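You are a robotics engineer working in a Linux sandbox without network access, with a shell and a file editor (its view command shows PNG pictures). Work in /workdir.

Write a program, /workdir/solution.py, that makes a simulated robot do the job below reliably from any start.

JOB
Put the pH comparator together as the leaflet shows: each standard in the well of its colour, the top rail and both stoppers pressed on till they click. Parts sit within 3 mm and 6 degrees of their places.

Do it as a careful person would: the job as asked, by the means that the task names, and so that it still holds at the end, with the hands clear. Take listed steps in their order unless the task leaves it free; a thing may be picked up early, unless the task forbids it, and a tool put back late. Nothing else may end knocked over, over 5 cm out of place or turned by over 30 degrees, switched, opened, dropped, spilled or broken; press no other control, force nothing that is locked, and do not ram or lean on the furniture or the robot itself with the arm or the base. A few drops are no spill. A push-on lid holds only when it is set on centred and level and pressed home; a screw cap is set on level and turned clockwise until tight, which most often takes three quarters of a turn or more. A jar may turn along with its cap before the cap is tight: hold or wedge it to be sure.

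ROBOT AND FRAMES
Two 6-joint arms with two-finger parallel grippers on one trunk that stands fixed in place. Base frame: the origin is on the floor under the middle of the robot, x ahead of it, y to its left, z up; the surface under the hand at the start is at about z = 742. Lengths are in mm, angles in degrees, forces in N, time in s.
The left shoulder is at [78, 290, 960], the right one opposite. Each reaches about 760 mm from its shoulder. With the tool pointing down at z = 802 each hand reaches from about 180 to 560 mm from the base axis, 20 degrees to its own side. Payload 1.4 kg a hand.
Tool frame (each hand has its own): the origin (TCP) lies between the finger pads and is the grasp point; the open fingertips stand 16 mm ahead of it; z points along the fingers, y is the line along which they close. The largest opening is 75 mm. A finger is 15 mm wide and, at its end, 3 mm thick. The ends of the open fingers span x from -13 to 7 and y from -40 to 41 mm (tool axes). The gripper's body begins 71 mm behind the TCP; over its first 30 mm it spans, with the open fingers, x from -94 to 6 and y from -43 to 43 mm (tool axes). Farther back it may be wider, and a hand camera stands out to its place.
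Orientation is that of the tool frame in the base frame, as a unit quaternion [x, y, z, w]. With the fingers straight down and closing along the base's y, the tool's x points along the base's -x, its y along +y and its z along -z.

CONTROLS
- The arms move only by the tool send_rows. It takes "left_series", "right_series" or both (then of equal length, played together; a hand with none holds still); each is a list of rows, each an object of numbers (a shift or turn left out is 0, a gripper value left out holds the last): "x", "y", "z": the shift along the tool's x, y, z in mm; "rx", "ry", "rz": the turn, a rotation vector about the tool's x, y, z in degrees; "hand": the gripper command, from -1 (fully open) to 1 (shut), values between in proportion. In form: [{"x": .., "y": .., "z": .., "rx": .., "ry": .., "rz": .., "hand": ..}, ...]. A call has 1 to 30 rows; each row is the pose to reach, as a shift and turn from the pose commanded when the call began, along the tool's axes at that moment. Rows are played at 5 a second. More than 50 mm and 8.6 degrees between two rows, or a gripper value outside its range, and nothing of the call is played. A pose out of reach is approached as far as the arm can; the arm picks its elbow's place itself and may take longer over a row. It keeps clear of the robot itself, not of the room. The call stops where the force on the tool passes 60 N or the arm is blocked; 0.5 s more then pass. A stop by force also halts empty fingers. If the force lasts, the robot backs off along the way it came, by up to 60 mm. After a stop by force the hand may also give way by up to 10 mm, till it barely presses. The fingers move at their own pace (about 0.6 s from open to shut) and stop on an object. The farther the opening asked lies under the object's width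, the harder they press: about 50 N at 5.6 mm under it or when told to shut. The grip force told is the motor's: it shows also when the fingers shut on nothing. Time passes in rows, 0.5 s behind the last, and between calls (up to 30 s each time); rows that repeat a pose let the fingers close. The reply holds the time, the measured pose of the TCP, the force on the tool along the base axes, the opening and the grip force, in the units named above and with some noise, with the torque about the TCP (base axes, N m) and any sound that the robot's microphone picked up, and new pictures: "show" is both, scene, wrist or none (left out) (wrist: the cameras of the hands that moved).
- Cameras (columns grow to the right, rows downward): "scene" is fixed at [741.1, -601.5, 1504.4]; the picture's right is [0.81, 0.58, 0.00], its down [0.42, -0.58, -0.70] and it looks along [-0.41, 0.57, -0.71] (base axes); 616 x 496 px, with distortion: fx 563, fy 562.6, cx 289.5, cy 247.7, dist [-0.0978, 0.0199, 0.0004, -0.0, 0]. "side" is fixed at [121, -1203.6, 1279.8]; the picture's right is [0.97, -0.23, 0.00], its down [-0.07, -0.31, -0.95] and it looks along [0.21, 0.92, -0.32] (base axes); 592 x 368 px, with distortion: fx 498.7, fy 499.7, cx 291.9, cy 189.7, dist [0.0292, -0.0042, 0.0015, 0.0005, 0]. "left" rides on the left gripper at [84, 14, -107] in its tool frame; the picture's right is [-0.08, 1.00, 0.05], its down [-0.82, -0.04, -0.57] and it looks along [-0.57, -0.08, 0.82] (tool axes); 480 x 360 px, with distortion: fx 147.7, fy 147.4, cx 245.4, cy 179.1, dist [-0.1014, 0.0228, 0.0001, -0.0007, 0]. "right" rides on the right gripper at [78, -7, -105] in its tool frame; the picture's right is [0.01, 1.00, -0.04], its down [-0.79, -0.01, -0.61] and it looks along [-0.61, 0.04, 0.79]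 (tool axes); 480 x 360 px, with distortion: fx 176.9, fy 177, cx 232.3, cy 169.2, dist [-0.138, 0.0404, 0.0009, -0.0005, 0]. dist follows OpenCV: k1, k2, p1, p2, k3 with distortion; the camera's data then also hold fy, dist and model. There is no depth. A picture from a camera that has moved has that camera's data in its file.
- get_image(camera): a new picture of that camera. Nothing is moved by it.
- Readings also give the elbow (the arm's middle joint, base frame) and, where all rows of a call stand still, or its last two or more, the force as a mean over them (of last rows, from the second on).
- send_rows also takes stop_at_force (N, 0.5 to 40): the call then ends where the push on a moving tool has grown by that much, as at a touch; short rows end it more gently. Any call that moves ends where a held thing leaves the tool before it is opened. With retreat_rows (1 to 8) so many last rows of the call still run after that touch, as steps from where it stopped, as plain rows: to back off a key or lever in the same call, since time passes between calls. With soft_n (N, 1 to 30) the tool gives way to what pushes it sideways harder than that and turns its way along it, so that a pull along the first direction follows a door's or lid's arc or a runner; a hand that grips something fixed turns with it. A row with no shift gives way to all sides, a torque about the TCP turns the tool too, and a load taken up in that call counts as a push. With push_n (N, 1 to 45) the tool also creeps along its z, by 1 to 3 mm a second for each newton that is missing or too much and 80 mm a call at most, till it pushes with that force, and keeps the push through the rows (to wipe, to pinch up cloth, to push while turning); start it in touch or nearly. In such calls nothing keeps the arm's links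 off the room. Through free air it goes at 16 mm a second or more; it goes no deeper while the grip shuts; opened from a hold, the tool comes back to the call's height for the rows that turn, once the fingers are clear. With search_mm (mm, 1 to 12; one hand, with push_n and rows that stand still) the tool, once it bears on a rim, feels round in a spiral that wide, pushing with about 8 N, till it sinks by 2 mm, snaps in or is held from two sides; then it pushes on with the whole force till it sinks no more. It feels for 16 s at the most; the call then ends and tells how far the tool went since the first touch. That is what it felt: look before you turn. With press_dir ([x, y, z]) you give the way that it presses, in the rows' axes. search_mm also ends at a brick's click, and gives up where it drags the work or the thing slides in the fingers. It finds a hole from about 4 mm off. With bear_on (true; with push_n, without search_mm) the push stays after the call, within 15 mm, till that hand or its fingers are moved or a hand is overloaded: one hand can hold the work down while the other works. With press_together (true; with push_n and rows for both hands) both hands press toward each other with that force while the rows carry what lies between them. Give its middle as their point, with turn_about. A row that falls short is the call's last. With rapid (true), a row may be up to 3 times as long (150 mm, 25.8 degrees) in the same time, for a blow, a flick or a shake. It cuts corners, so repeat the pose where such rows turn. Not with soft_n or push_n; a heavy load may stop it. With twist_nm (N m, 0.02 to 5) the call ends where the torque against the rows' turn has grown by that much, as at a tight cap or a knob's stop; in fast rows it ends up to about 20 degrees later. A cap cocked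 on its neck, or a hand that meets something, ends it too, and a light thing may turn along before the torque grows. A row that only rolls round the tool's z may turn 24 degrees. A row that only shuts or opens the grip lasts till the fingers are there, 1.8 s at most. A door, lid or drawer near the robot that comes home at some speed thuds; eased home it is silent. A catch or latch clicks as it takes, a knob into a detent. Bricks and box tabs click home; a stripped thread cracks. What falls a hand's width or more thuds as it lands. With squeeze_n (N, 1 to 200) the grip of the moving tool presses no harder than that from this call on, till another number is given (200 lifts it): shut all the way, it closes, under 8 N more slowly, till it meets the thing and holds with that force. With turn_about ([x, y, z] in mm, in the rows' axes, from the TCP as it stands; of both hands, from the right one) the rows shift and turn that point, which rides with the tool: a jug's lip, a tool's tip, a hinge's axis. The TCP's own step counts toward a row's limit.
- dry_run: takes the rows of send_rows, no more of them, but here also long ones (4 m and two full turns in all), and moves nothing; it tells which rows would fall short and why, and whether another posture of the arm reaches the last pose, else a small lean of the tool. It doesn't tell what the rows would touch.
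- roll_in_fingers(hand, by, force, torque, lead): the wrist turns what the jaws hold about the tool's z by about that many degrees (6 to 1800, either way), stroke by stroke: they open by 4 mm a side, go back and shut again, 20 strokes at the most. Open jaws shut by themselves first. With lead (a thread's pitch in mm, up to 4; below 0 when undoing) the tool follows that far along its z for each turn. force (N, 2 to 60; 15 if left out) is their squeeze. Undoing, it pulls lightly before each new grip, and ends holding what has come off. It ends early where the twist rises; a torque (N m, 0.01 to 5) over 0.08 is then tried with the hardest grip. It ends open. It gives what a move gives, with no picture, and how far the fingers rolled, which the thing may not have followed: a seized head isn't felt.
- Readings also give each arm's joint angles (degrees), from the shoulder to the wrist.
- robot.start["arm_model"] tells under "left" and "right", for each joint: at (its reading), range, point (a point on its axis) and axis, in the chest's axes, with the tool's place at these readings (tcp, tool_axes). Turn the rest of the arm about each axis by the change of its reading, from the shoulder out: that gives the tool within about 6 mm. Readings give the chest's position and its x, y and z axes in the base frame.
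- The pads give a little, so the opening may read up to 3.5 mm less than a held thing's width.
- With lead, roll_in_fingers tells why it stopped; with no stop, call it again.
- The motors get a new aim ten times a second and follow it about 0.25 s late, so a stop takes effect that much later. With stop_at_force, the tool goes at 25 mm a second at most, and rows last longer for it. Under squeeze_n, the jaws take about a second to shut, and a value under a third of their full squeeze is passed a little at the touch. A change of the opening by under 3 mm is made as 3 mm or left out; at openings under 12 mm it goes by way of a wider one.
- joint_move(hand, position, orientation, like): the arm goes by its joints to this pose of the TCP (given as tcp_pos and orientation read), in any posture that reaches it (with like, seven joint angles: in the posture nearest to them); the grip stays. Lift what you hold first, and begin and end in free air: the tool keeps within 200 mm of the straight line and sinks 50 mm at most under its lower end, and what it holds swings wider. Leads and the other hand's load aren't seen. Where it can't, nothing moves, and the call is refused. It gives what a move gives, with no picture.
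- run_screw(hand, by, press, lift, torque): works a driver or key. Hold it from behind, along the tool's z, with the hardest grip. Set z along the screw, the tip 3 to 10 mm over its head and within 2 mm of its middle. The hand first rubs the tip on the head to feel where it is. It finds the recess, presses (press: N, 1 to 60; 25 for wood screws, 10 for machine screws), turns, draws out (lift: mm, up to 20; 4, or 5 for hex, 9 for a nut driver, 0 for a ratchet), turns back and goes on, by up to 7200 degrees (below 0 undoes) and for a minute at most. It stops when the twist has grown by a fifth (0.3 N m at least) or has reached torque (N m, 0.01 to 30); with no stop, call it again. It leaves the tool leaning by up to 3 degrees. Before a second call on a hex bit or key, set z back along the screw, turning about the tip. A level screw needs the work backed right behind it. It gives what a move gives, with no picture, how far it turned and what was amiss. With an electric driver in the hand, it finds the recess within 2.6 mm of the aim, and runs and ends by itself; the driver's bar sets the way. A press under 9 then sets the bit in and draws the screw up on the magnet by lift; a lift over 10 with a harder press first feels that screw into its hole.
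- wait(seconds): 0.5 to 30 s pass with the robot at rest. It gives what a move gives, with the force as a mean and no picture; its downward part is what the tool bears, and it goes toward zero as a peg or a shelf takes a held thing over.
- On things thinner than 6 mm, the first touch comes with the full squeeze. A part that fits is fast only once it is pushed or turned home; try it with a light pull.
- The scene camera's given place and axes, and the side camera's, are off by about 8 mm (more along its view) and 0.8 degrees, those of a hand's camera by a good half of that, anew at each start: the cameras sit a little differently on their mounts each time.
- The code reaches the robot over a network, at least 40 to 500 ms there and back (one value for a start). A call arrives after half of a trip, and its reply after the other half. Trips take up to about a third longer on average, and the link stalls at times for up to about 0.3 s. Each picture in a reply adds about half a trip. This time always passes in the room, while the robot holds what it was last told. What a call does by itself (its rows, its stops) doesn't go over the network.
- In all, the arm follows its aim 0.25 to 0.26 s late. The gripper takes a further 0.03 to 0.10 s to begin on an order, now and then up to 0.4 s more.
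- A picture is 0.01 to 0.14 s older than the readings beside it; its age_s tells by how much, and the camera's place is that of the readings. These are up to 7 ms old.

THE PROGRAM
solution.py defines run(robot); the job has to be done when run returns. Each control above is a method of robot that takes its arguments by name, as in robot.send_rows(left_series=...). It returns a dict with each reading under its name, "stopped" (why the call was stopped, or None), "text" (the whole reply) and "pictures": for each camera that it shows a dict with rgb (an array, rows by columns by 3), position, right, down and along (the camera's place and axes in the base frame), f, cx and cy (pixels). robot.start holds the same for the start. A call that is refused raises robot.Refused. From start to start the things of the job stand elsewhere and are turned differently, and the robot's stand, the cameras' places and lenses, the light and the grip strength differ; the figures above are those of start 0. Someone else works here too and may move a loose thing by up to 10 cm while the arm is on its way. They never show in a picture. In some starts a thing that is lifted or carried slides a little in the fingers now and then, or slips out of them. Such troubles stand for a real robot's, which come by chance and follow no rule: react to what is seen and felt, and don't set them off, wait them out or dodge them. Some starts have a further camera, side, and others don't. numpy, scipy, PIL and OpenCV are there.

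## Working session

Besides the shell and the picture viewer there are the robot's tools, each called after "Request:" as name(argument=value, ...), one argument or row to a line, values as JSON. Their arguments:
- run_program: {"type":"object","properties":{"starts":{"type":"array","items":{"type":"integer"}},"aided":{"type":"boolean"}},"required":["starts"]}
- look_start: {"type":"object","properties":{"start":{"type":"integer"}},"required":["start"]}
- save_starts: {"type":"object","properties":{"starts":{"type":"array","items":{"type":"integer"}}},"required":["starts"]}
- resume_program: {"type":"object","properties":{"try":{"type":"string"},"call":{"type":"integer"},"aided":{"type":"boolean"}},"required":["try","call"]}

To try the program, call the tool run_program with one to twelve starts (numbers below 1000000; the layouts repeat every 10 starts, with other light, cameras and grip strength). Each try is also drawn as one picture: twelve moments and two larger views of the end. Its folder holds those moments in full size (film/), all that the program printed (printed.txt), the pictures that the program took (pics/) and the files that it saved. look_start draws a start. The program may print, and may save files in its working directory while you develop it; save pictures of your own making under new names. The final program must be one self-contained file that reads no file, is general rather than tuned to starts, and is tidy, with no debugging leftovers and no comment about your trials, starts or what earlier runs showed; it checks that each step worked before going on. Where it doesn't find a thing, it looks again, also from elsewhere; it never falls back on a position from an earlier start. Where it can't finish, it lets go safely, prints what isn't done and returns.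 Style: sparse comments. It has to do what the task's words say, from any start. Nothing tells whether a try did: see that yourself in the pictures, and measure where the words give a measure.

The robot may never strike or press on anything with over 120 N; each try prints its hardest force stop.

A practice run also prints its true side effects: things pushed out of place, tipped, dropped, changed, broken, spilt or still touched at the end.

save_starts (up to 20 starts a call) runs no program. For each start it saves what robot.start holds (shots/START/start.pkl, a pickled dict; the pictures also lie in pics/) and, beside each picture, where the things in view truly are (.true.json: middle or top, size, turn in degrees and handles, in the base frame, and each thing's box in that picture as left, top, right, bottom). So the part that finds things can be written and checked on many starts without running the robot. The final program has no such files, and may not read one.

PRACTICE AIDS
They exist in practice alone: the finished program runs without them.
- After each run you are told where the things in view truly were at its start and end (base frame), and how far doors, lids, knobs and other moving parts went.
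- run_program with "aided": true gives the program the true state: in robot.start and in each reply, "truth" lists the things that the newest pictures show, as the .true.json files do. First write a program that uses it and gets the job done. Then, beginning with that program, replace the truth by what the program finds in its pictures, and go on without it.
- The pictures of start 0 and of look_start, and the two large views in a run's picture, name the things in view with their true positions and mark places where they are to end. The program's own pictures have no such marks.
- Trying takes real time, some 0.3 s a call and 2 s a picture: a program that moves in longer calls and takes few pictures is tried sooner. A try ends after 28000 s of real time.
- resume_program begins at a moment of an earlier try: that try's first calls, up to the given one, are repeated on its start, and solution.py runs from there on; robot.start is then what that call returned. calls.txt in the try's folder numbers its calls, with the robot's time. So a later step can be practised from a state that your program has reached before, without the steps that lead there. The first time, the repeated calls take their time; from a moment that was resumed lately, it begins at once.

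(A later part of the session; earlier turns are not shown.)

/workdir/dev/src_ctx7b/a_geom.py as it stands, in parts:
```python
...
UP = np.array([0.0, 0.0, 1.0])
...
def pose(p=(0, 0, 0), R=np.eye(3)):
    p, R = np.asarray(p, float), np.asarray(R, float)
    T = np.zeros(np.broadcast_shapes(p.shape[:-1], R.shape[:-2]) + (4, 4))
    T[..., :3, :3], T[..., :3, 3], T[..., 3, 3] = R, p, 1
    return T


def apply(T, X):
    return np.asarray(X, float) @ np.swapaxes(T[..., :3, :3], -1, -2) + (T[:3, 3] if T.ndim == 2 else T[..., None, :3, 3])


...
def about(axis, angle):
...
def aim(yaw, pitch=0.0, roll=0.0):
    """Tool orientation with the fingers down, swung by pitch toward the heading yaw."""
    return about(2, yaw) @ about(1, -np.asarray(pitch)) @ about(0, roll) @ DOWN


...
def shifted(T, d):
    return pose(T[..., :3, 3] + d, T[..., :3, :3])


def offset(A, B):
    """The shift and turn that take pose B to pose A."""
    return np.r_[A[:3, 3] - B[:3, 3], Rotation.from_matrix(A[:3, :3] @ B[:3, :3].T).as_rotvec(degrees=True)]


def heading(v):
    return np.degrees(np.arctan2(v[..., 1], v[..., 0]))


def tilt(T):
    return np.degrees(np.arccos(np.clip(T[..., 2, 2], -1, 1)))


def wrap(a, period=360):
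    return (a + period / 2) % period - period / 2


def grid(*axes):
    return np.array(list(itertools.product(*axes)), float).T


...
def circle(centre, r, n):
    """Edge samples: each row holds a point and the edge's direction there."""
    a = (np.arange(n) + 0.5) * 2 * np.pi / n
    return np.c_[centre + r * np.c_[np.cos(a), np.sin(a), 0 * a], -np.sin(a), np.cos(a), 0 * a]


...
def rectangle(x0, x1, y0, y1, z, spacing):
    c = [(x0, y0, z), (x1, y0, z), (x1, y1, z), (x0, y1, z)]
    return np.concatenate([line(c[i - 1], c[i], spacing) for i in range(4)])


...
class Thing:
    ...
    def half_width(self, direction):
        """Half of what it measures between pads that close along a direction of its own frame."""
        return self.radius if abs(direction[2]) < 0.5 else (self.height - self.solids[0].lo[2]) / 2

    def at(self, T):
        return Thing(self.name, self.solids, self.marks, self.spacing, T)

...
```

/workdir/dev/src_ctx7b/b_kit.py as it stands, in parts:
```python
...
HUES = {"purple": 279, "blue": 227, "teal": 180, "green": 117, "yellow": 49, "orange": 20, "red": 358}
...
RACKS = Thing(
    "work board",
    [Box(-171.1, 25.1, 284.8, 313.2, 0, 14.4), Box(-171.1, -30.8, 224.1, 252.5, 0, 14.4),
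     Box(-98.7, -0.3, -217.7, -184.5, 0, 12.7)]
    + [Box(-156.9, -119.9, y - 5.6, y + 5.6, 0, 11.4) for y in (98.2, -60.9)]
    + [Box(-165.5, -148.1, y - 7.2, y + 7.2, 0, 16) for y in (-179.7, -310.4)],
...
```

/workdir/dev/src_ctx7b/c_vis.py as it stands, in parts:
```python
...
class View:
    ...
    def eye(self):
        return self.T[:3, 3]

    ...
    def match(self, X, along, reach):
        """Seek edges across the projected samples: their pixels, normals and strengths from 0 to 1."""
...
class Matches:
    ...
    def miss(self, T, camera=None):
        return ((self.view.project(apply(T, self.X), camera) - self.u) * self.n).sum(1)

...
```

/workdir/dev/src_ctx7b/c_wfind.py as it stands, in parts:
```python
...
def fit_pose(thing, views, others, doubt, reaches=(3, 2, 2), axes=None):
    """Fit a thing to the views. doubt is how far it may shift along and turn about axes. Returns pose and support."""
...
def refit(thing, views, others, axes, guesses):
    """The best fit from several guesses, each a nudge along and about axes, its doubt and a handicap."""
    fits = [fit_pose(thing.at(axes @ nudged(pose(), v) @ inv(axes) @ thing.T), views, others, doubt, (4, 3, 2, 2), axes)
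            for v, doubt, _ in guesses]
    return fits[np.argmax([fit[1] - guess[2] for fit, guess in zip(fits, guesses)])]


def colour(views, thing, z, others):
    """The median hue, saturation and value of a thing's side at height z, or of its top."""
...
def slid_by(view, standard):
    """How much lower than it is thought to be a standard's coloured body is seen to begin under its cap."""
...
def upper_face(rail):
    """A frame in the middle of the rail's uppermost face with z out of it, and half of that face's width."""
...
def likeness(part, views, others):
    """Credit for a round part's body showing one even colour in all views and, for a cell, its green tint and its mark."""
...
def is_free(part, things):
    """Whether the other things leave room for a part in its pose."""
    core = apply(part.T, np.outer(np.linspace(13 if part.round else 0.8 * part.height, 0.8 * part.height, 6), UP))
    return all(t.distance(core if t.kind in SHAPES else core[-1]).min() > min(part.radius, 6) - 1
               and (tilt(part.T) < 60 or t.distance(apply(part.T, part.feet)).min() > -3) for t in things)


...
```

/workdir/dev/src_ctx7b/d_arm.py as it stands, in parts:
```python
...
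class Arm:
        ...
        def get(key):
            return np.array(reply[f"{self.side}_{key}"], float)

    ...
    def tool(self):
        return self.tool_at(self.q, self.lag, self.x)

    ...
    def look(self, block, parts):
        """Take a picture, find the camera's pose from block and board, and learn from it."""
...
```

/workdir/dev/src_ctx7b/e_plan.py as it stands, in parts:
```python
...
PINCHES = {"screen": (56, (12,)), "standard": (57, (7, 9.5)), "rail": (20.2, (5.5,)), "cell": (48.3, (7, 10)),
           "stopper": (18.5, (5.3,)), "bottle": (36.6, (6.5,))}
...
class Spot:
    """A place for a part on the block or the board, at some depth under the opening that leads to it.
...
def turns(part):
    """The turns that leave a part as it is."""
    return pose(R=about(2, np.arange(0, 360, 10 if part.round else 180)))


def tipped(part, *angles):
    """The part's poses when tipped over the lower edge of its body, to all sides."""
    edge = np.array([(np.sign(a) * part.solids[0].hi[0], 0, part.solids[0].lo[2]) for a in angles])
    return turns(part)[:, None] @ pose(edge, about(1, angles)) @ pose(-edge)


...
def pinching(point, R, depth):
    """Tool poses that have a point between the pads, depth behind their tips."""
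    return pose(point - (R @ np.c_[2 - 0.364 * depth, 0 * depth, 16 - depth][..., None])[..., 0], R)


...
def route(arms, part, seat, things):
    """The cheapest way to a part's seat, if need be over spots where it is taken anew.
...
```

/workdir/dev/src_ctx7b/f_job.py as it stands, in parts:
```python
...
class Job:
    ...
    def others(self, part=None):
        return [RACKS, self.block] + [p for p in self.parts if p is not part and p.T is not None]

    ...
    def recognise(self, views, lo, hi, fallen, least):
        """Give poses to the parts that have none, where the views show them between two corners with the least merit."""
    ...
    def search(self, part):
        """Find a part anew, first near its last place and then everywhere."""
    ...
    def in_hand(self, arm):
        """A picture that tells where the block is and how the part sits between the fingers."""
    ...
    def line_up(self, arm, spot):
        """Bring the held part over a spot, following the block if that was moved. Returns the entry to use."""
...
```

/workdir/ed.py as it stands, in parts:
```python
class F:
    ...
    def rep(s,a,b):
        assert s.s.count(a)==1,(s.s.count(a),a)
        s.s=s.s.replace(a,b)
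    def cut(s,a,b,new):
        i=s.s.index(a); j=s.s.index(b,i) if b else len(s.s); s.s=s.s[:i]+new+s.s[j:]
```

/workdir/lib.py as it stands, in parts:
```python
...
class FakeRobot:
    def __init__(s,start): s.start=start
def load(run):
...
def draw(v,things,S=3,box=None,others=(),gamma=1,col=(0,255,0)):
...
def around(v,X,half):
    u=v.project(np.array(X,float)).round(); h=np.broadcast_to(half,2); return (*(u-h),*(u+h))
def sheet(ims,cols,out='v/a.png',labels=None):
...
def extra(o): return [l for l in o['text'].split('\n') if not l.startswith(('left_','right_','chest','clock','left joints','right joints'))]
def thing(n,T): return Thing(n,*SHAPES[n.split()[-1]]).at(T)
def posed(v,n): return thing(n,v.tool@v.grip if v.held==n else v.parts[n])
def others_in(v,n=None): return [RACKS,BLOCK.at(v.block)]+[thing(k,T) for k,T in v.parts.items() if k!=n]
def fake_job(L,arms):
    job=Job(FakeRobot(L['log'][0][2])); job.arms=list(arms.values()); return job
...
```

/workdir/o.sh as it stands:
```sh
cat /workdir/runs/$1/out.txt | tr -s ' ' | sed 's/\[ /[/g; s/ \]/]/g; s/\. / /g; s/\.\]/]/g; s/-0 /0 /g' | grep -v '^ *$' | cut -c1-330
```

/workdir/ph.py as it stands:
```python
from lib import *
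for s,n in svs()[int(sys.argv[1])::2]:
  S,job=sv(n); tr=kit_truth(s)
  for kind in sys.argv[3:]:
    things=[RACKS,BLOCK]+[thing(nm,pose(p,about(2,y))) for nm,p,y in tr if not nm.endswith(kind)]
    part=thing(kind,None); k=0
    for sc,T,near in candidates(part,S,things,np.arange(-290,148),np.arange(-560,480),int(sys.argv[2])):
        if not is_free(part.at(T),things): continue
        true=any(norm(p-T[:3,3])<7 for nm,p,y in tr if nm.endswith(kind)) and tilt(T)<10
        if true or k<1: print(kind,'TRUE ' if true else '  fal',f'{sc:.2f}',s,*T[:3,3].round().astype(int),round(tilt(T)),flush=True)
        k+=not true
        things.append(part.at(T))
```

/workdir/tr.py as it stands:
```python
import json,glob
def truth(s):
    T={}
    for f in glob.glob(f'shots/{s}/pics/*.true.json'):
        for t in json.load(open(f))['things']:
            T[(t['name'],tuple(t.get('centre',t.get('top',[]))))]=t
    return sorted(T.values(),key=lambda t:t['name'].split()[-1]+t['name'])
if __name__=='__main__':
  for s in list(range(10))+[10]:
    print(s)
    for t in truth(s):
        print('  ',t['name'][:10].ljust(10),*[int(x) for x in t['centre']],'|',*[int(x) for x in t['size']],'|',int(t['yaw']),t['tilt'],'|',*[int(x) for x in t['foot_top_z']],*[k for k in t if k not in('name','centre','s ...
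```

```bash
cd /workdir && export OMP_NUM_THREADS=1 OPENBLAS_NUM_THREADS=1 && cat > t2.py <<'E'
from lib import *
L,V,arms=load('runs/036_start49')
k0=[k for k,v in enumerate(V) if v.held=='teal standard'][0]
for k in range(k0-1,k0+14): v=V[k]; print(k,v.i,v.side,v.held,round(v.support,2),v.eye.round(),v.q.round())
ims=[];lab=[]
for k in range(k0+1,k0+13):
    v=V[k]; ims.append(draw(v,[thing('teal standard',v.parts['teal standard'])] if 'teal standard' in v.parts else [],3,around(v,(-40,15,35),50),gamma=.7)); lab.append(k)
sheet(ims,4,labels=lab)
print(arms['left'].linkage.limits)
E
python3 t2.py
```

```text
54 249 left None 0.56 [-124.  328.   95.] [21. 56. 65.  8. 91.  0.]
55 263 left teal standard 0.66 [-157.  151.  130.] [42. 71. 27. 31. 91.  1.]
56 265 left teal standard 0.62 [-153.  149.  101.] [42. 69. 37. 21. 92.  2.]
57 271 left teal standard 0.6 [-140.  138.  114.] [42. 70. 32. 19. 91.  2.]
58 277 left teal standard 0.66 [-150.  114.  125.] [46. 76. 19. 27. 87. -4.]
59 279 left teal standard 0.61 [-146.  113.   91.] [46. 73. 34. 13. 88. -3.]
60 297 right None 0.7 [-147.  -26.  165.] [ 9. 46. 71. 41. 91.  0.]
61 309 right None 0.68 [-39.  14. 236.] [-6. 61. 39. 80. 82. 87.]
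62 312 right None 0.76 [-135.   24.  235.] [16. 45. 53. 50. 92.  2.]
63 314 right None 0.71 [-102.  -84.  236.] [-1. 46. 51. 51. 91.  2.]
64 316 right None 0.72 [-145.  -71.  237.] [ 2. 60. 35. 83. 92.  2.]
65 319 right None 0.64 [-108.   95.  236.] [ 6. 50. 60. 70. 82. 85.]
66 322 right None 0.49 [-143. -325.  205.] [-37.  34.  76.  22.  93.   2.]
67 324 right None 0.47 [-184. -352.  205.] [-44.  41.  66.  40.  92.   2.]
68 326 right None 0.53 [-261. -359.  205.] [-53.  38.  75.  50.  93.   2.]
[[-148.    -88.     20.76  -88.      2.   -118.  ]
 [ 173.    118.    175.     88.    178.    118.  ]]
```

View /workdir/v/a.png

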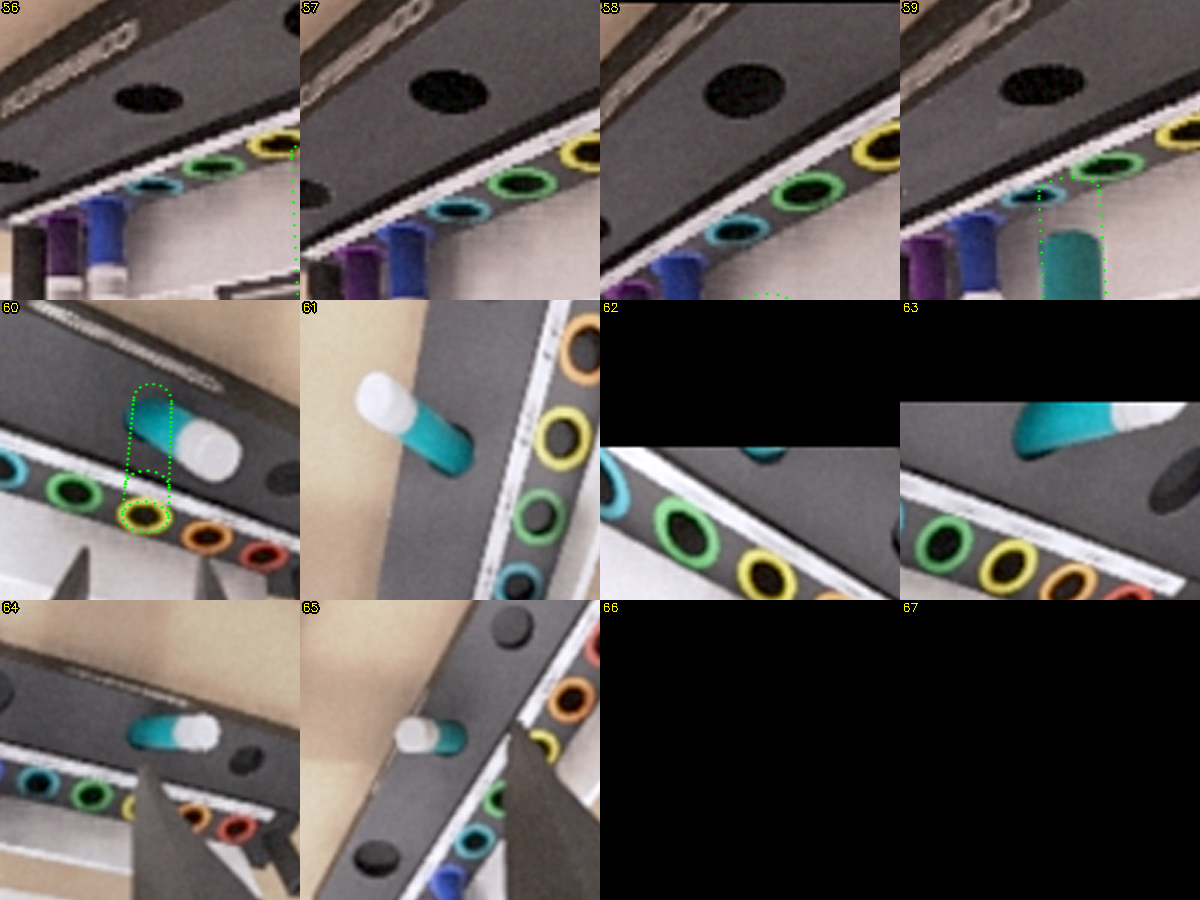

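```bash
cd /workdir && export OMP_NUM_THREADS=1 OPENBLAS_NUM_THREADS=1 && cat > t2.py <<'E'
from lib import *
L=pickle.load(open('runs/036_start49/log.pkl','rb'))
for m in L['moves']:
    if 254<=m['i']<=292: print(m['i'],'min',m['cmd'][:,2].min().round(1),'cmd',m['cmd'][-1].round(1),'trail',(m['cmd'][-1]-m['q']).round(1),m['force'],m['tool'][:3,3].round(),m['synced'],extra(L['log'][m['i']][2])[1:])
print(L['log'][260][2]['text'])
E
python3 t2.py | tr -s ' '
```

```text
254 min 65.3 cmd [20.6 54. 65.3 6.5 90. -0.4] trail [-0.4 -2.5 -1. 0.7 -0.6 -0.6] [ 0.7 -0.4 -2.4] [ 3. 300. 83.] True []
255 min 57.4 cmd [20.5 49.5 57.4 19. 89.7 -0.6] trail [-0.4 -2.1 -1.6 1. -0.9 -0.8] [-1.1 -1.6 -1.7] [ 2. 301. 149.] True []
256 min 25.2 cmd [43. 72.7 25.2 31.3 92.7 2.3] trail [ 0.4 1.9 -2.6 1.4 0.8 0.8] [-4.8 3.9 -0.4] [-47. 78. 126.] True []
257 min 23.4 cmd [41.8 72.7 27.2 29.7 90.8 0.5] trail [-0.3 -0.9 2.4 -2.5 -0.6 -0.7] [-3.9 2.6 -1.1] [-49. 81. 109.] True []
258 min 24.5 cmd [41.8 71. 28.3 28.7 91. 0.5] trail [-0.6 1.5 -1.1 -0.1 -0.8 -0.9] [-5.3 3.8 -0.4] [-48. 76. 132.] True []
259 min 23.3 cmd [41.7 71.7 27.1 29.5 90.9 0.5] trail [-0.5 -1.3 1.1 -1.6 -0.7 -0.9] [-0.2 0.4 -0.5] [-49. 79. 110.] True []
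260 min 23.5 cmd [41.7 71. 27.3 29.4 90.9 0.4] trail [-0.5 0.4 1.6 -1.2 -0.7 -0.8] [-5.2 4.7 -1.2] [-44. 77. 138.] True []
261 min 23.7 cmd [41.7 71.1 27.5 29.4 90.9 0.5] trail [-0.7 2.4 -2.1 0.2 -1. -0.8] [ 0.1 -1.3 1. ] [-48. 78. 138.] True []
262 min 22.6 cmd [41.6 71.9 26.4 29.9 90.8 0.4] trail [-0.4 1.1 -0.4 -1. -0.5 -0.7] [-2. 0.7 0.7] [-47. 80. 129.] True []
264 min 27.8 cmd [42.9 71.6 36.9 19.8 92.8 2.3] trail [ 0.4 2.1 0.1 -0.8 0.9 0.8] [-0.3 0.4 1.9] [-44. 78. 104.] True []
266 min 34.9 cmd [41.7 71.9 38.7 18.1 91. 0.5] trail [-0.5 1. 2.2 -2.5 -0.8 -0.9] [-0.9 0.7 1.6] [-46. 77. 91.] True []
267 min 36.6 cmd [41.8 72.8 39.3 15.8 90.9 0.6] trail [-0.4 1.5 1.3 -1.4 -0.6 -0.8] [ 0.1 -0.7 0.3] [-42. 75. 85.] True []
268 min 38.0 cmd [43. 73. 39.5 15.5 92.9 0.6] trail [ 0.4 1.6 -0.3 -0.3 0.7 -0.6] [-4. 2.8 0.6] [-43. 78. 77.] True []
269 min 37.7 cmd [43. 73.1 37.7 16.9 90.9 2.4] trail [ 0.4 1.8 -0.2 0.5 -0.6 0.5] [-1.3 0.9 0.9] [-39. 73. 88.] True []
270 min 33.7 cmd [42.8 67.2 33.7 19.9 90.7 2.7] trail [ 0.4 -2.9 1.2 0.8 -0.7 0.7] [ 5.9 -4.5 -0.9] [-31. 68. 130.] True []
272 min 28.2 cmd [42.7 68.2 28.2 25.1 90.6 2.8] trail [ 0.3 2. -2.8 2. -0.6 0.6] [-5.1 5.1 -0.3] [-35. 69. 173.] True []
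273 min 21.2 cmd [46.5 75.8 21.2 24.6 86.4 -4.3] trail [ 0.2 3.7 -6.8 2.1 -0.7 -0.8] [-2.9 3.9 1.2] [-61. 26. 129.] True []
274 min 19.4 cmd [45.3 75.8 23.2 22.9 86.4 -4.3] trail [-0.5 2.6 -2.2 0.5 -0.7 -0.9] [-0.8 0.3 0.3] [-56. 24. 135.] True []
275 min 17.4 cmd [45.3 76.4 21.2 24. 86.5 -4.4] trail [-0.5 1.4 -1.3 -0.6 -0.7 -1.1] [ 1.1 -2. 1.2] [-57. 25. 129.] True []
276 min 17.4 cmd [45.3 76.1 21.2 23.8 86.6 -4.5] trail [-0.5 0.4 2. -2.7 -0.6 -0.7] [-1.3 0.6 1. ] [-55. 25. 140.] True []
278 min 20.0 cmd [45.3 75.1 32.8 13.1 88.6 -2.6] trail [-0.3 2.6 -1.1 -0.3 0.7 0.7] [-0.1 -1.1 0.6] [-51. 26. 109.] True []
280 min 32.4 cmd [45.5 74.7 36.1 10.3 87.1 -4.6] trail [-0.4 1.6 0.6 -1.2 -0.6 -1. ] [ 0. -0.5 -0.1] [-53. 24. 97.] True []
281 min 33.5 cmd [45.5 74.5 37.3 9.7 87.2 -4.7] trail [-0.5 2. -0.6 -1. -0.8 -0.8] [-2.5 2.7 0.6] [-57. 25. 90.] True []
282 min 33.3 cmd [45.5 74.7 37.1 9.7 87.1 -4.6] trail [-0.3 1.3 2.1 -2. -0.4 -0.9] [-0.2 0.3 1.8] [-53. 23. 98.] True []
283 min 34.1 cmd [45.5 74.5 37.9 9.3 87.2 -4.6] trail [-0.5 1.5 0.2 -0.7 -0.8 -0.8] [-5.7 4.3 0.3] [-56. 24. 89.] True []
284 min 34.0 cmd [45.5 74.4 37.7 9.5 87.2 -4.5] trail [-0.4 1. -0.4 -0.5 -0.7 -1. ] [ 1.8 -3.3 -0.3] [-57. 26. 80.] True []
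285 min 33.7 cmd [45.5 74.2 37.5 9.7 87.2 -4.6] trail [-0.4 1.4 -0.2 -0.7 -0.7 -0.8] [-2.9 3.8 0.3] [-56. 26. 89.] True []
286 min 33.6 cmd [45.5 74.3 37.4 9.8 87.2 -4.5] trail [-0.4 1.4 1.7 -1.5 -0.6 -0.8] [-1.3 -1.3 1.1] [-53. 23. 100.] True []
287 min 34.1 cmd [45.5 74.2 37.9 9.5 87.2 -4.5] trail [-0.6 2.2 -0.2 -0.5 -0.9 -0.7] [-1.4 -0.1 1.8] [-56. 24. 96.] True []
288 min 33.9 cmd [45.5 74.5 37.7 9.7 87.1 -4.5] trail [-0.5 1.4 1. -1.8 -0.4 -0.9] [-1.4 1.3 2. ] [-57. 24. 90.] True []
289 min 37.3 cmd [45.5 75.2 38. 9. 86.9 -4.4] trail [-0.5 1.7 0.5 -1.3 -0.6 -0.8] [-2. 1.4 0.7] [-57. 24. 83.] True []
290 min 38.1 cmd [45.5 75.9 39. 7.3 86.9 -4.4] trail [-0.5 2.2 -0.4 -0.4 -0.6 -0.8] [ 0. -1.3 1.8] [-57. 24. 75.] True []
292 min 28.6 cmd [45.4 73. 28.6 19.9 86.8 -4.7] trail [-0.4 1.2 0.3 -0. -0.4 -0.7] [-5.1 4.7 1. ] [-55. 23. 139.] True []
clock: 725.2
left_tcp_pos: [570.3, -156.8, 901.3]
left_orientation: [0.307, 0.84, -0.154, 0.42]
left_wrist_force: [-5.2, 4.7, -1.2]
left_mean force: [-5.35, 4.08, -0.52]
left_torque: [-0.02, -0.01, 0.01]
left_finger_gap: 13.8
left_grip_force: 59.5
left_joint angles: [42.1, 70.6, 0.0, 25.7, 30.6, 91.6, 1.2]
left_elbow: [259.0, 120.3, 1048.1]
right_tcp_pos: [253.7, -474.7, 970.5]
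right_orientation: [0.349, 0.937, -0.008, 0.005]
right_wrist_force: [1.3, -0.9, 0.3]
right_mean force: [1.54, -1.06, 1.22]
right_torque: [-0.05, 0.01, -0.05]
right_finger_gap: 26.9
right_grip_force: 0.1
right_joint angles: [-41.6, 6.3, 0.0, 99.9, 72.9, 90.6, -0.8]
right_elbow: [97.1, -332.2, 1222.1]
left joints allow a turn about the tool's z of: [120.0, -120.0]
chest position: [0.3, 0.2, 960.0]
chest axes: [[1.0, 0.0, 0.0], [0.0, 1.0, 0.0], [0.0, 0.0, 1.0]]
```

```bash
cd /workdir && sh o.sh 036_start41 | grep -n -B6 -A8 'blocked' | cut -c1-260 | head -50; sh o.sh 036_start41 | grep -A9 '^purple' | cut -c1-200; sh o.sh 036_start42 | grep -A9 '^yellow.*relay' | cut -c1-200; grep -h 'standard.*relay' runs/03*/out.txt | cut -c1-40 | sort | uniq -c
```

```text
89- [-2.6 1.5 28.5] [-43.2 80.7 52.3] False
90- [-2.1 2.6 31.2] [-43.7 80.8 51.6] False
91- [1.2 1.3 35.6] [-44.2 80.2 51] False
92- [0.1 0.7 38.5] [-44.6 80.8 50.2] False
93- [0.9 0.5 42.8] [-45 80.8 49.6] False
94- [-5.3 1.5 45.2] [-45.5 80.8 48.7] False
95:<< 554 send_rows stopped in row 4 (left hand): the arm was blocked (hand on something outsid >>
96:outer stopper: left hand: stopped in row 4 (left hand): the arm was blocked (hand on something outside); the commanded pose is now the measured one
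97- lifts [0.8 0.8] 0.65 0.68
98-2.5 1.2 [1.6 -2 7.7] [-34.7 60.6 66.8] False
99- [1.7 -0.7 11.5] [-35 62.3 65.3] False
100-<< 568 send_rows heard: snap >>
101- [-4.4 0.1 14.5] [-35 62.2 63.9] True
102-indicator bottle right 33 5 0.8 check [0.1 0.1 -0] 0.54 0.62 0.9 gap 24.8 off [1 -0.6 0.5]
103- lean 0 1.3 
104- in hand [0.7 0.8 0.7 0.2 0 -0.1] 0.51 0.63 0.6 at [-1.2 -0.2 14.6] then [-1.2 0.2 5.6] 12 [1.1 1.1 1.6] then [-0.1 0.7 -0.1] 12 [-0.4 0.1 2.5] 
purple standard left 45 10 1.2 check [-0.1 0.2 0] 0.63 0.64 1.8 0.4 gap 12.9 off [0 -0.3 0.2]
 lean 0 1.9 
 in hand [0.3 0.5 0.3 0.3 -0.1 -0.1] 0.46 0.62 1.3 1.6 1.1 0.7 at [-0.4 -0.4 21.2] then [1.2 -0.8 17.9] 18 [-1.4 -0.3 3.3] 
 in hand [0.1 0.2 0.3 0.1 -0.1 -0.1] 0.45 0.64 0.9 1.4 1.4 1.3 0.7 at [-1.1 0.7 20.9] then [-0.7 0.1 17] 18 [-0.9 0 3.3] 
 in hand [0.4 0.4 0.3 0.2 0 -0.1] 0.47 0.67 1.5 1.0 3.2 1.1 3.2 0.6 at [-0.6 -0.9 22.6] then [5.3 -3.8 18] 18 [-1.2 1.3 2.7] 
 in hand [0.3 0.3 0.3 0.1 -0.1 -0] 0.5 0.66 0.9 2.5 1.2 2.4 1.5 1.2 0.8 at [-0.9 1.4 20.2] then [1.6 0.2 16.9] 18 [-3.1 0.4 4.2] 
 in hand [0.1 0.1 0.3 0.1 -0.1 -0] 0.47 0.65 3.0 2.6 1.8 1.2 1.1 at [0.9 0.1 23.3] then [3.3 -1.3 18.5] 18 [0 0.7 3.2] 
 in hand [0.5 0.5 0.2 0 0.1 0] 0.53 0.65 1.6 0.6 at [-2.8 0.1 22.3] then [-2.1 -0.2 13.1] 18 [-0.5 -0.1 0.9] then [-1.3 -0.8 0.5] 18 [-0.7 -0.6 4] 
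 released, block [2.1 -0.4 1]
 lifts [0 -0] 0.51 0.68
yellow standard left 39 14 relay 1.7 check [-0.9 -0.2 0] 0.33 0.55 1.8 2.1 0.4 gap 13.0 off [0.3 0.4 0.3]
 lean 0 2.6 1.3 
 in hand [0.1 0.1 0.1 -0.3 -0.2 0.1] 0.58 0.55 2.2 1.0 2.3 1.1 3.3 1.4 1.9 1.9 0.9 at [0.1 0.2 15.7] then [0.2 0 8.1] 12 [-0.7 0 0.7] then [1.3 -0.8 0.1] 12 [0.4 -1.1 4] 
 released, block [-1.7 -0.7 -0.2]
yellow standard right 27 4 2.0 0.5 check [1.2 -1.5 -0] 0.52 0.66 0.8 gap 13.0 off [-0.5 0.3 -0.1]
 lean 0 2.5 0.7 
 in hand [0 0.1 -0.2 -0.1 0.2 0] 0.6 0.74 1.1 0.8 at [-0.5 0.5 20.5] then [-1.5 -0.4 12.3] 18 [0.5 1.1 1.1] then [-0.8 0 -0] 18 [1.7 1.3 4.3] 
 released, block [-2.1 0.3 -0.2]
 lifts [-0.2 -0.2] 0.61 0.76
orange standard right 33 5 0.6 check [-0.1 0.1 -0] 0.53 0.64 2.7 0.7 gap 13.0 off [0.8 -0.1 0.4]
      1 purple standard left 33 17 relay 0.4 che
      1 purple standard left 33 17 relay 1.4 che
      1 teal standard left 50 23 relay 1.2 check
      1 teal standard left 50 23 relay 1.7 check
      1 yellow standard left 39 14 relay 0.9 che
      1 yellow standard left 39 14 relay 1.7 che
```

```bash
cd /workdir && diff -rq src dev/src_ctx7b; cat ed.py; export OMP_NUM_THREADS=1 OPENBLAS_NUM_THREADS=1 && cat > t2.py <<'E'
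from lib import *
H=np.array([(56.1 * k - 157.2, y) for y, n in ((299, 4), (238.3, 3)) for k in range(n)])
for r in ('036_start41','036_start42','036_start44','036_start45','036_start49','032_start33'):
    L=pickle.load(open('runs/'+r+'/log.pkl','rb'))
    v=[v for v in L['views'] if len(v['parts'])==14][0]
    out=[None]*7
    for n,T in v['parts'].items():
        if 'standard' in n:
            k=norm(H-T[:2,3],axis=1).argmin(); out[k]=(T[:3,3]-np.r_[H[k],0]).round(1).tolist()
    print(r,out)
E
python3 t2.py
```

```text
class F:
    def __init__(s,p): s.p='/workdir/src/'+p+'.py'; s.s=open(s.p).read()
    def __enter__(s): return s
    def __exit__(s,e,*a):
        if e is None: open(s.p,'w').write(s.s)
    def rep(s,a,b):
        assert s.s.count(a)==1,(s.s.count(a),a)
        s.s=s.s.replace(a,b)
    def cut(s,a,b,new):
        i=s.s.index(a); j=s.s.index(b,i) if b else len(s.s); s.s=s.s[:i]+new+s.s[j:]
036_start41 [[-25.3, -1.8, 0.0], [0.2, 0.0, -0.0], [0.1, -0.0, 0.0], [-14.4, -23.5, 0.0], [0.1, -0.1, -0.0], [0.0, -0.1, -0.0], [0.0, 0.1, 0.0]]
036_start42 [[11.2, -21.4, -0.0], [-0.0, -0.2, -0.0], [-0.1, -0.0, -0.0], [-14.7, 21.5, 0.0], [0.1, 0.0, 0.0], [-3.9, -26.2, 0.0], [-12.0, 23.9, 0.0]]
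036_start44 [[-7.7, -22.1, -0.0], [0.0, -0.1, 0.0], [0.0, 0.0, -0.0], [0.1, 0.1, 0.0], [0.0, 0.0, -0.0], [-0.0, 0.1, -0.0], [0.1, 0.0, -0.0]]
036_start45 [[0.1, -0.0, 0.0], [6.7, -21.2, -0.0], [10.5, -21.3, -0.0], [-0.0, -0.1, -0.0], [0.1, 0.1, 0.0], [0.2, 0.1, -0.0], [0.1, -0.0, -0.0]]
036_start49 [[-21.8, -12.7, -0.0], [-0.1, -0.1, -0.0], [-6.3, 25.3, -0.0], [0.2, 0.2, -0.0], [0.1, 0.2, -0.0], [-0.1, 0.0, -0.0], [-0.1, -0.0, -0.0]]
032_start33 [[-11.1, -21.7, -0.0], [-15.3, 21.5, -0.0], [-0.2, -0.1, 0.0], [-8.5, 26.6, -0.0], [0.1, -0.0, -0.0], [-8.8, 24.3, -0.0], [0.0, -0.1, -0.0]]
```

```bash
cd /workdir && export OMP_NUM_THREADS=1 OPENBLAS_NUM_THREADS=1 && python3 - <<'E'
from ed import F
with F('b_kit') as f:
    f.rep('''TABLE_Z = -7.7
''','''# The mouths of the racks' holes and, with their radii, those of the wider sockets in the cell holder and the block.
HOLES = np.array([(56.1 * k - 157.2, y, 14.4) for y, n in ((238.3, 3), (299, 4)) for k in range(n)])
HOLDER_SOCKETS = [((x, -201.1, 12.7), 9.7) for x in (-82.3, -16.8)]
BLOCK_SOCKETS = [((-40.3, y, 20), r) for y, r in ((14.9, 9.6), (74.8, 9.6), (-67.4, 13.4))]
TABLE_Z = -7.7
''')
    f.rep('''    [circle((56.1 * k - 157.2, y, 14.4), 7.4, 10) for y, n in ((299, 4), (238.3, 3)) for k in range(n)]
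    + [circle((x, -201.1, 12.7), 9.7, 12) for x in (-82.3, -16.8)] + [rectangle(-194.1, 113.1, -354.3, 354.3, 0, 14)],
''','''    [circle(c, 7.4, 10) for c in HOLES] + [circle(c, r, 12) for c, r in HOLDER_SOCKETS]
    + [rectangle(-194.1, 113.1, -354.3, 354.3, 0, 14)],
''')
    f.rep('''    + [circle((-40.3, y, 20), r, 16) for y, r in ((-67.4, 13.4), (14.9, 9.6), (74.8, 9.6))]
''','''    + [circle(c, r, 16) for c, r in BLOCK_SOCKETS]
''')
with F('c_wfind') as f:
    f.cut('''        # It may also lean in the mouth of its seat.''','''

def candidates''','''        # It may also lean in the mouth of its seat or in a socket that is too wide for it.
        sockets = HOLDER_SOCKETS + [(apply(part.seat.base.T, c), r) for c, r in BLOCK_SOCKETS]
        mouths = [(apply(part.seat.T, part.seat.depth * UP), 0)] + [(c, 8) for c, r in sockets if r > part.radius + 1]
        for (mouth, sunk), yaw, lean in itertools.product(mouths, range(0, 360, 30), (15, 30, 45)):
            yield 0.35, pose(mouth - 3 * UP, about(2, yaw)), pose(R=about(1, lean)) @ pose(-sunk * UP), (2, 2, 3, 8, 8, 0)
''')
with F('e_plan') as f:
    f.rep('''    def __init__(self, base, local, depth, entries, rest=np.eye(4)):
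        self.base, self.local, self.depth, self.entries, self.rest = base, local, depth, entries.reshape(-1, 4, 4), rest
''','''    def __init__(self, base, local, depth, entries, rest=np.eye(4), price=12):
        self.base, self.local, self.depth, self.price = base, local, depth, price
        self.entries, self.rest = entries.reshape(-1, 4, 4), rest
''')
    f.rep('''        spots = [Spot(block, pose((-40.3, y, 7.5)), 12.5, tipped(part, -8, 0, 8)) for y in (14.9, 74.8, -67.4)]
''','''        spots = ([Spot(RACKS, pose(c * (1, 1, 0)), c[2], turns(part), price=5) for c in HOLES]
                 + [Spot(block, pose(c - 12.5 * UP), 12.5, tipped(part, -8, 0, 8)) for c, _ in BLOCK_SOCKETS])
''')
    f.rep('(3 if spot.base is seat.base else 12)','spot.price')
with F('f_job') as f:
    f.rep('return self.search(part) if spot.base is RACKS else None','return None if spot is part.seat else self.search(part)')
E
cat > t2.py <<'E'
from lib import *
import time
L,V,arms=load('runs/036_start49')
job=fake_job(L,arms)
def restore(v):
    job.block.T=v.block
    for p in job.parts: p.T=v.parts.get(p.name); p.hue=HUES.get(p.name.split()[0])
restore(V[61]); part=[p for p in job.parts if p.name=='teal standard'][0]
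t=time.time()
C=candidates(part,V[61:66],job.others(),np.arange(-270,148.),np.arange(-245,275.),True)
print(time.time()-t)
for m,T,_ in C[:8]: print(round(m,2),T[:3,3].round(1),tilt(T).round(),heading(T[:3,2]).round())
part.T=C[0][1]
for a in arms.values(): a.shunned=[]
r=route(job.arms,part,part.seat,job.others(part)); print(r[0],r[1].T[:3,3],r[2].side,180-tilt(r[3]))
restore(V[54])
for n in ('teal','green','yellow','orange','red'):
    part=[p for p in job.parts if p.name==n+' standard'][0]
    r=route(job.arms,part,part.seat,job.others(part)); print(n,part.T[:3,3],r[0],r[1].T[:3,3],r[2].side,180-tilt(r[3]))
    part.T=part.seat.T
E
python3 t2.py
```

```text
7.91171932220459
0.29 [-103.2  225.3    0. ] 0.0 175.0
0.27 [-103.7  222.1   14.4] 0.0 159.0
0.23 [-36.1  12.7  10.7] 34.0 157.0
0.21 [-124.7   99.6   -0. ] 0.0 52.0
0.18 [-104.5  216.4    7.5] 0.0 -34.0
0.17 [  0.1 -31.1  22.6] 16.0 120.0
0.16 [-106.8  201.2   22. ] 0.0 -72.0
0.16 [-123.8   99.5    7.5] 0.0 80.0
5.011277559171692 [ -0.33 -30.3    7.5 ] right 27.000000331618622
teal [ 11.28 299.23  -0.  ] 17.29159074819499 [-157.2  299.     0. ] left 45.0000020175909
green [-157.12  238.51   -0.  ] 4.037253675653652 [-0.16 -0.31  7.5 ] right 27.00000588508567
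yellow [-101.25  298.89   -0.  ] 6.088650926607308 [-0.06 29.69  7.5 ] right 39.000004223320104
orange [-101.25  238.35   -0.  ] 4.8759115784178935 [ 0.03 59.69  7.5 ] right 27.00000509605553
red [-51.31 324.29  -0.  ] 10.416253389909066 [ 0.13 89.69  7.5 ] right 49.99999583174014
```

```bash
cd /workdir && export OMP_NUM_THREADS=1 OPENBLAS_NUM_THREADS=1 && cat > t2.py <<'E'
from lib import *
L,V,arms=load('runs/036_start49')
job=fake_job(L,arms)
def restore(v):
    job.block.T=v.block
    for p in job.parts: p.T=v.parts.get(p.name); p.hue=HUES.get(p.name.split()[0])
restore(V[61]); part=[p for p in job.parts if p.name=='teal standard'][0]
C=candidates(part,V[61:66],job.others(),np.arange(-270,148.),np.arange(-245,275.),True)
g=part.at(C[2][1]); near=C[2][2]
print(likeness(g,near,job.others()))
ims=[draw(v,[g],3,around(v,g.middle,45),job.others(),gamma=.7) for v in (V[61],V[64],V[65],V[60])]
for _ in range(3):
    g.T,s=fit_pose(g,near,job.others(),(2,2,3,8,8,8)); print(s,g.T[:3,3],tilt(g.T),heading(g.T[:3,2]))
ims+=[draw(v,[g],3,around(v,g.middle,45),job.others(),gamma=.7) for v in (V[61],V[64],V[65],V[60])]
sheet(ims,4)
print(len(C[0][2]),[v.eye for v in C[0][2]])
E
python3 t2.py
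```

```text
-0.0005327110290527343
0.7412356710096777 [-35.55  13.13  11.11] 34.828119004483 160.41580093870206
0.7405971224954874 [-35.53  13.12  11.13] 34.862325409865655 160.4467732074637
0.7410157786039967 [-35.53  13.12  11.13] 34.86189439107816 160.44797234851785
2 [array([-135.12,   24.05,  235.43]), array([-145.45,  -71.25,  236.81])]
```

View /workdir/v/a.png

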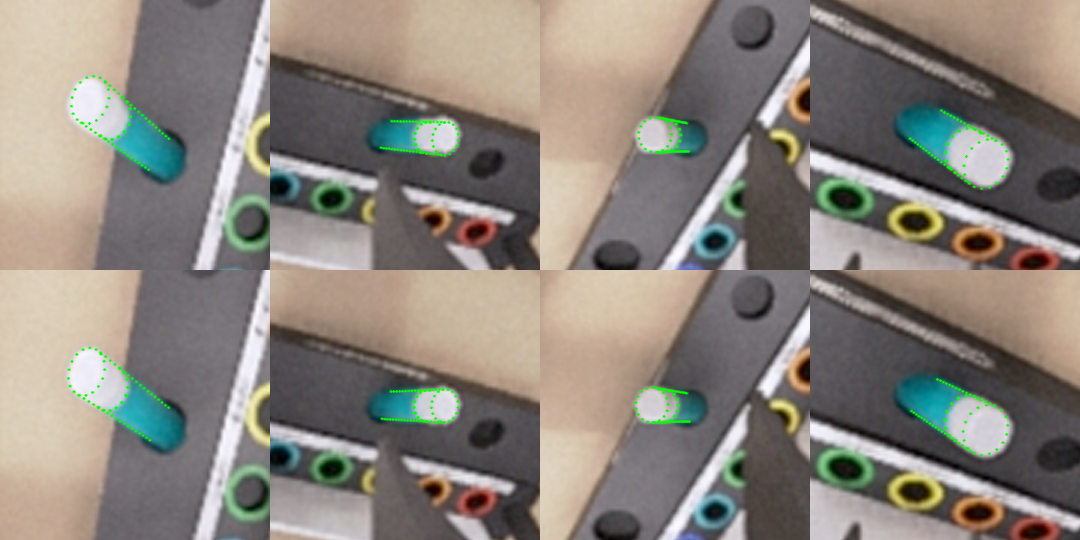

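```bash
cd /workdir && export OMP_NUM_THREADS=1 OPENBLAS_NUM_THREADS=1 && python3 - <<'E'
from ed import F
with F('c_wfind') as f:
    f.rep('''            if support > 0.15 and is_free''','''            if support > 0.15 and part.round and 5 < tilt(rest) < 60:
                guess.T, support = fit_pose(guess, near, things, doubt)
            if support > 0.15 and is_free''')
with F('f_job') as f:
    f.rep('''            for merit, T, near in candidates(wanted[0], views, self.others(), xs, ys, fallen or kind == "stopper") if wanted else ():
                if wanted and merit > least + 0.1 * (not wanted[0].round) and is_free(wanted[0].at(T), self.others()):
                    part = wanted.pop(0)
                    part.hue, part.T, part.merit = colour(near, part.at(T), 0.65 * part.height, self.others())[0], T, merit
''','''            hues = [part.tint for part in wanted]
            for merit, T, near in candidates(wanted[0], views, self.others(), xs, ys, fallen or kind == "stopper") if wanted else ():
                if wanted and merit > least + 0.1 * (not wanted[0].round) and is_free(wanted[0].at(T), self.others()):
                    hue = colour(near, wanted[0].at(T), 0.65 * wanted[0].height, self.others())[0]
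                    if kind != "standard" or abs(wrap(hue - hues)).min() < 25:
                        part = wanted.pop(0)
                        part.hue, part.T, part.merit = hue, T, merit
'''.replace('part.tint','HUES.get(part.name.split()[0])'))
E
cat > t2.py <<'E'
from lib import *
L,V,arms=load('runs/036_start49')
job=fake_job(L,arms)
def restore(v):
    job.block.T=v.block
    for p in job.parts: p.T=v.parts.get(p.name); p.hue=HUES.get(p.name.split()[0])
restore(V[61]); part=[p for p in job.parts if p.name=='teal standard'][0]
job.seated=job.parts[:3]
job.recognise(V[61:66],(-270,-245),(190,275),True,0.28)
print(part.merit,part.T[:3,3],tilt(part.T))
for a in arms.values(): a.shunned=[]
r=route(job.arms,part,part.seat,job.others(part)); print(r[0],r[1].T[:3,3],r[2].side,180-tilt(r[3]),(inv(part.T)@r[3]).round(2))
E
python3 t2.py; cat ph.sh; sh ph.sh 0 standard rail 2>&1 | cut -c1-200 | tail -70
```

```text
0.519712772179321 [-35.56  13.13  11.11] 34.81224166551355
export OMP_NUM_THREADS=1 OPENBLAS_NUM_THREADS=1
python3 ph.py 0 "$@" > v/o0.txt & python3 ph.py 1 "$@" > v/o1.txt; wait
shift
for k in "$@"; do echo $k $(cat v/o[01].txt | grep -c "$k TRUE"); cat v/o[01].txt | grep "$k TRUE" | sort -k3,3n | head -5 | cut -d' ' -f3- | tr '\n' '|'; echo; cat v/o[01].txt | grep "$k  *fal" | sort -k3,3nr | head -6| cut -d' ' -f3- | tr '\n' '|'; echo; done
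standard 189
 0.38 16 -173 214 0 0| 0.38 4 -165 277 0 0| 0.39 9 -157 238 0 0| 0.40 7 -157 299 0 0| 0.41 16 -157 299 0 0|
 fal 0.16 29 0 288 0 0| fal 0.15 22 -8 306 0 0| fal 0.15 27 -56 312 0 0| fal 0.10 32 -119 -357 -8 0| fal 0.10 4 -53 281 0 0| fal 0.06 37 -156 259 0 0|
rail 27
 0.38 29 -152 25 2 0| 0.38 36 -151 12 3 0| 0.39 21 -174 98 1 1| 0.41 7 -137 85 2 1| 0.42 1 -174 98 0 0|
 fal 0.18 21 -254 290 -10 0| fal 0.16 3 -255 296 -8 1| fal 0.15 36 -245 292 -6 0| fal 0.15 6 -245 292 -8 0| fal 0.10 33 -255 463 -14 0| fal -0.12 34 -70 321 -7 1|Traceback (most recent call last):
  File "/workdir/t2.py", line 12, in <module>
    r=route(job.arms,part,part.seat,job.others(part)); print(r[0],r[1].T[:3,3],r[2].side,180-tilt(r[3]),(inv(part.T)@r[3]).round(2))
                                                                               ^^^^^^^^^
AttributeError: 'NoneType' object has no attribute 'side'
```

```bash
cd /workdir && export OMP_NUM_THREADS=1 OPENBLAS_NUM_THREADS=1 && python3 - <<'E'
from ed import F
with F('e_plan') as f:
    f.cut('def grips(part):','def stance_costs','''def top_grips(part):
    """Holds from over the part's top, or over the face that a rolled rail turns up."""
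    top, depths = PINCHES[part.kind]
    frame = upper_face(part)[0] @ pose((3.5 - top) * UP) if part.kind == "rail" and tilt(part.T) > 45 else part.T
    pitch, depth, along = grid((-20, -10, 0, 8, 15, 21, 27, 33, 39, 45, 50), depths, (0,) if part.round else range(-90, 91, 15))
    holds = pinching(np.c_[0 * along, along, top - depth], aim(90, pitch), depth)
    yield frame @ turns(part)[:, None] @ holds, ((pitch - 15) / 15) ** 2 + 0.3 * (max(depths) - depth) + (along / 30) ** 2


def fallen_grips(part):
    """Holds on a round part that lies on its side or stands on its head."""
    (top, depths), lying = PINCHES[part.kind], bool(tilt(part.T) < 140)
    level = about(2, heading(part.T[:3, 2])) @ about(1, (tilt(part.T) - 90) * lying)
    across = [top - depths[0]] + [top / 2, top / 4] * (top > 30), range(0, 360, 180 if lying else 30)
    endwise = [part.height - part.half_width(UP)], (90, 270)
    for zs, yaws in [across] + [endwise] * lying:
        yaw, pitch, z = grid(yaws, (-42, -38, -33, -20, -10, 0, 10, 20, 30, 38, 43, 47), zs)
        s, c = np.sin(np.radians(pitch)), np.cos(np.radians(pitch))
        depth = np.minimum((part.radius - 2 - 4 * abs(s)) / (c + 0.364 * s), 5)
        T = pinching(apply(part.T, np.outer(z, UP)), level @ aim(yaw, pitch), depth)
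        yield T[None], (pitch / 30) ** 2 + (zs[0] - z) / 8


def grips(part):
    """Tables of tool poses on the part, with a price for each column; a column is one hold, turned round with the part."""
    if tilt(part.T) < 60 or not part.round:
        yield from top_grips(part)
    if tilt(part.T) > 30 and part.round:
        yield from fallen_grips(part)


''')
E
python3 t2.py
```

```text
0.519712772179321 [-35.56  13.13  11.11] 34.81224166551355
3.6717178503345447 [ -0.33 -30.3    7.5 ] right 52.80385443884782 [[ 0.6   0.77 -0.23  2.37]
 [ 0.72 -0.64 -0.27  2.83]
 [-0.36  0.   -0.93 53.05]
 [ 0.    0.    0.    1.  ]]
```

```bash
cd /workdir && export OMP_NUM_THREADS=1 OPENBLAS_NUM_THREADS=1 && cat > t2.py <<'E'
from lib import *
L,V,arms=load('runs/036_start49')
ims=[]
for k in (56,57,59):
    v=V[k]; p=posed(v,v.held); o=others_in(v,v.held); res=[]
    for a in (-30,-20,-10,0,10,20,30):
      for s in (0,5):
        T,sup=refit(p,[v],o,v.tool@pose((0,0,8)),[((*s*v.grip[:3,2],0,a,0),(1,1,1,.7,5,.5),0)])
        res.append((sup,a,s,T))
    res.sort(key=lambda r:-r[0])
    for sup,a,s,T in res[:4]: print(k,round(sup,2),a,s,offset(inv(v.tool)@T@inv(v.grip),pose()).round(1))
    ims.append(draw(v,[p.at(res[0][3])],3,around(v,p.middle,55),gamma=.7))
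sheet(ims,3)
E
python3 t2.py
```

```text
56 0.55 0 0 [ 0.4  0.   0.6  0.  -1.7 -0. ]
56 0.49 -10 0 [ 1.2 -0.2 -0.1 -0.1 -8.2  0.1]
56 0.45 0 5 [-3.6 -0.1 -2.8 -0.2 -0.3  0.1]
56 0.45 -10 5 [-3.3 -0.3 -3.  -0.2 -6.1  0.1]
57 0.48 -20 0 [  2.7  -0.2   0.    0.3 -20.4  -0.2]
57 0.46 -10 5 [ -1.8  -0.1  -3.5   0.3 -13.5  -0.2]
57 0.4 -10 0 [  1.5  -0.1   0.4   0.2 -10.4  -0.1]
57 0.36 -20 5 [ -2.2  -0.3  -3.2   0.2 -14.   -0.1]
59 0.44 -20 0 [  2.8  -0.2  -0.1   0.2 -20.2  -0.1]
59 0.43 -10 5 [ -1.6   0.2  -3.6   0.5 -13.4  -0.3]
59 0.42 -10 0 [ 1.3  0.1  0.4  0.3 -9.4 -0.2]
59 0.4 0 5 [-3.5  0.3 -2.6  0.4 -0.9 -0.2]
```

View /workdir/v/a.png

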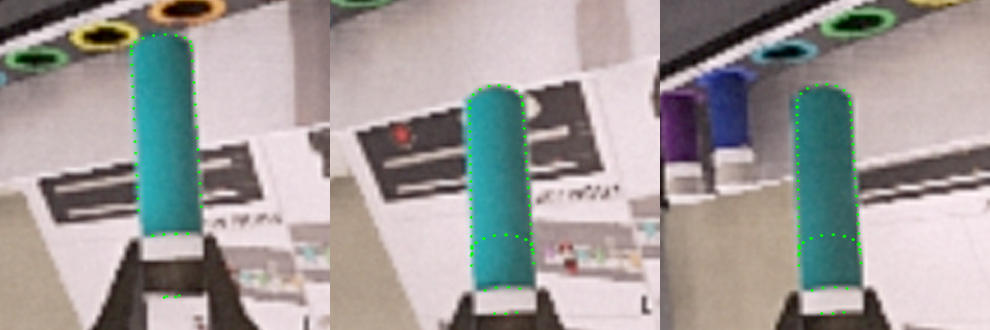

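```bash
cd /workdir && export OMP_NUM_THREADS=1 OPENBLAS_NUM_THREADS=1 && python3 - <<'E'
from ed import F
with F('f_job') as f:
    f.cut('    def in_hand(self, arm):','        T, support = refit(part.at(view.tool @ arm.grip)','''    def in_hand(self, arm, felt):
        """A picture that tells where the block is and how the part sits between the fingers; it may disprove a slide felt."""
        part, view = arm.held, self.look(arm)
        guesses = [((0, y, 0, 0, 0, 0), (0.5, 1, 0.5, 0.7, 0.5, 0.5), 0.02 * abs(y)) for y in (0, -1.5, 1.5)]
        slides = [(-slide * view.tool[2, :3], 0.08) for slide in [2.5, 5] * bool(part.round) + [-felt] * bool(felt)]
        slide = slid_by(view, part.at(view.tool @ arm.grip)) if part.kind == "standard" else 0
        slides += [(-slide * arm.grip[:3, 2], 0)] * bool(slide > 2.5)
        guesses += [((*shift, 0, 0, 0), (1, 1, 1, 0.7, 0.5, 0.5), handicap) for shift, handicap in slides]
''')
    f.rep('''        part, entry = arm.held, self.line_up(arm, spot)
''','''        part, entry, felt = arm.held, self.line_up(arm, spot), 0
''')
    f.rep('view = self.in_hand(arm)','view = self.in_hand(arm, felt)')
    f.rep('''            early = attempt.miss()[:, 2].min() - spot.depth
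''','''            early, touched = attempt.miss()[:, 2].min() - spot.depth, arm.force[2] > 1.5
''')
    f.rep('''            elif early > 3:
                arm.grip = shifted(view.grip, -min(early - 1, 15) * view.tool[2, :3])
''','''            elif early > 3 and touched:
                felt = min(early - 1, 15)
                arm.grip = shifted(view.grip, -felt * view.tool[2, :3])
''')
E
cat > t2.py <<'E'
import glob,re
import numpy as np
for f in sorted(glob.glob('runs/0[23]*/out.txt')):
    name=''
    for l in open(f):
        m=re.match(r'([a-z]+ [a-z]+) (left|right)',l)
        if m: name=m.group(1)
        th=re.findall(r'then \[([^\]]*)\] (\d+) \[([^\]]*)\]',l)
        if th and 'in hand' in l:
            p,d,F=th[-1]; z=np.array(p.split(),float)[2::3].min(); 
            if z-int(d)>3 and int(d): print(f[5:-8],name,round(z-int(d),1),F.split()[2],end=' | ')
E
python3 t2.py
```

```text
026_start1 green standard 14.3 7.9 | 027_start27 outer cell 9.0 12. | 027_start27 outer cell 3.1 5.7 | 027_start27 outer cell 3.6 7.5 | 036_start49 teal standard 13.5 0.9 | 
```

```bash
cd /workdir && sed -i 's/arm.force\[2\] > 1.5/arm.force[2] > 2.5/' src/f_job.py && sh b.sh x_full && cp -r src dev/src_ctx8a
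```

```text
(no output)
```

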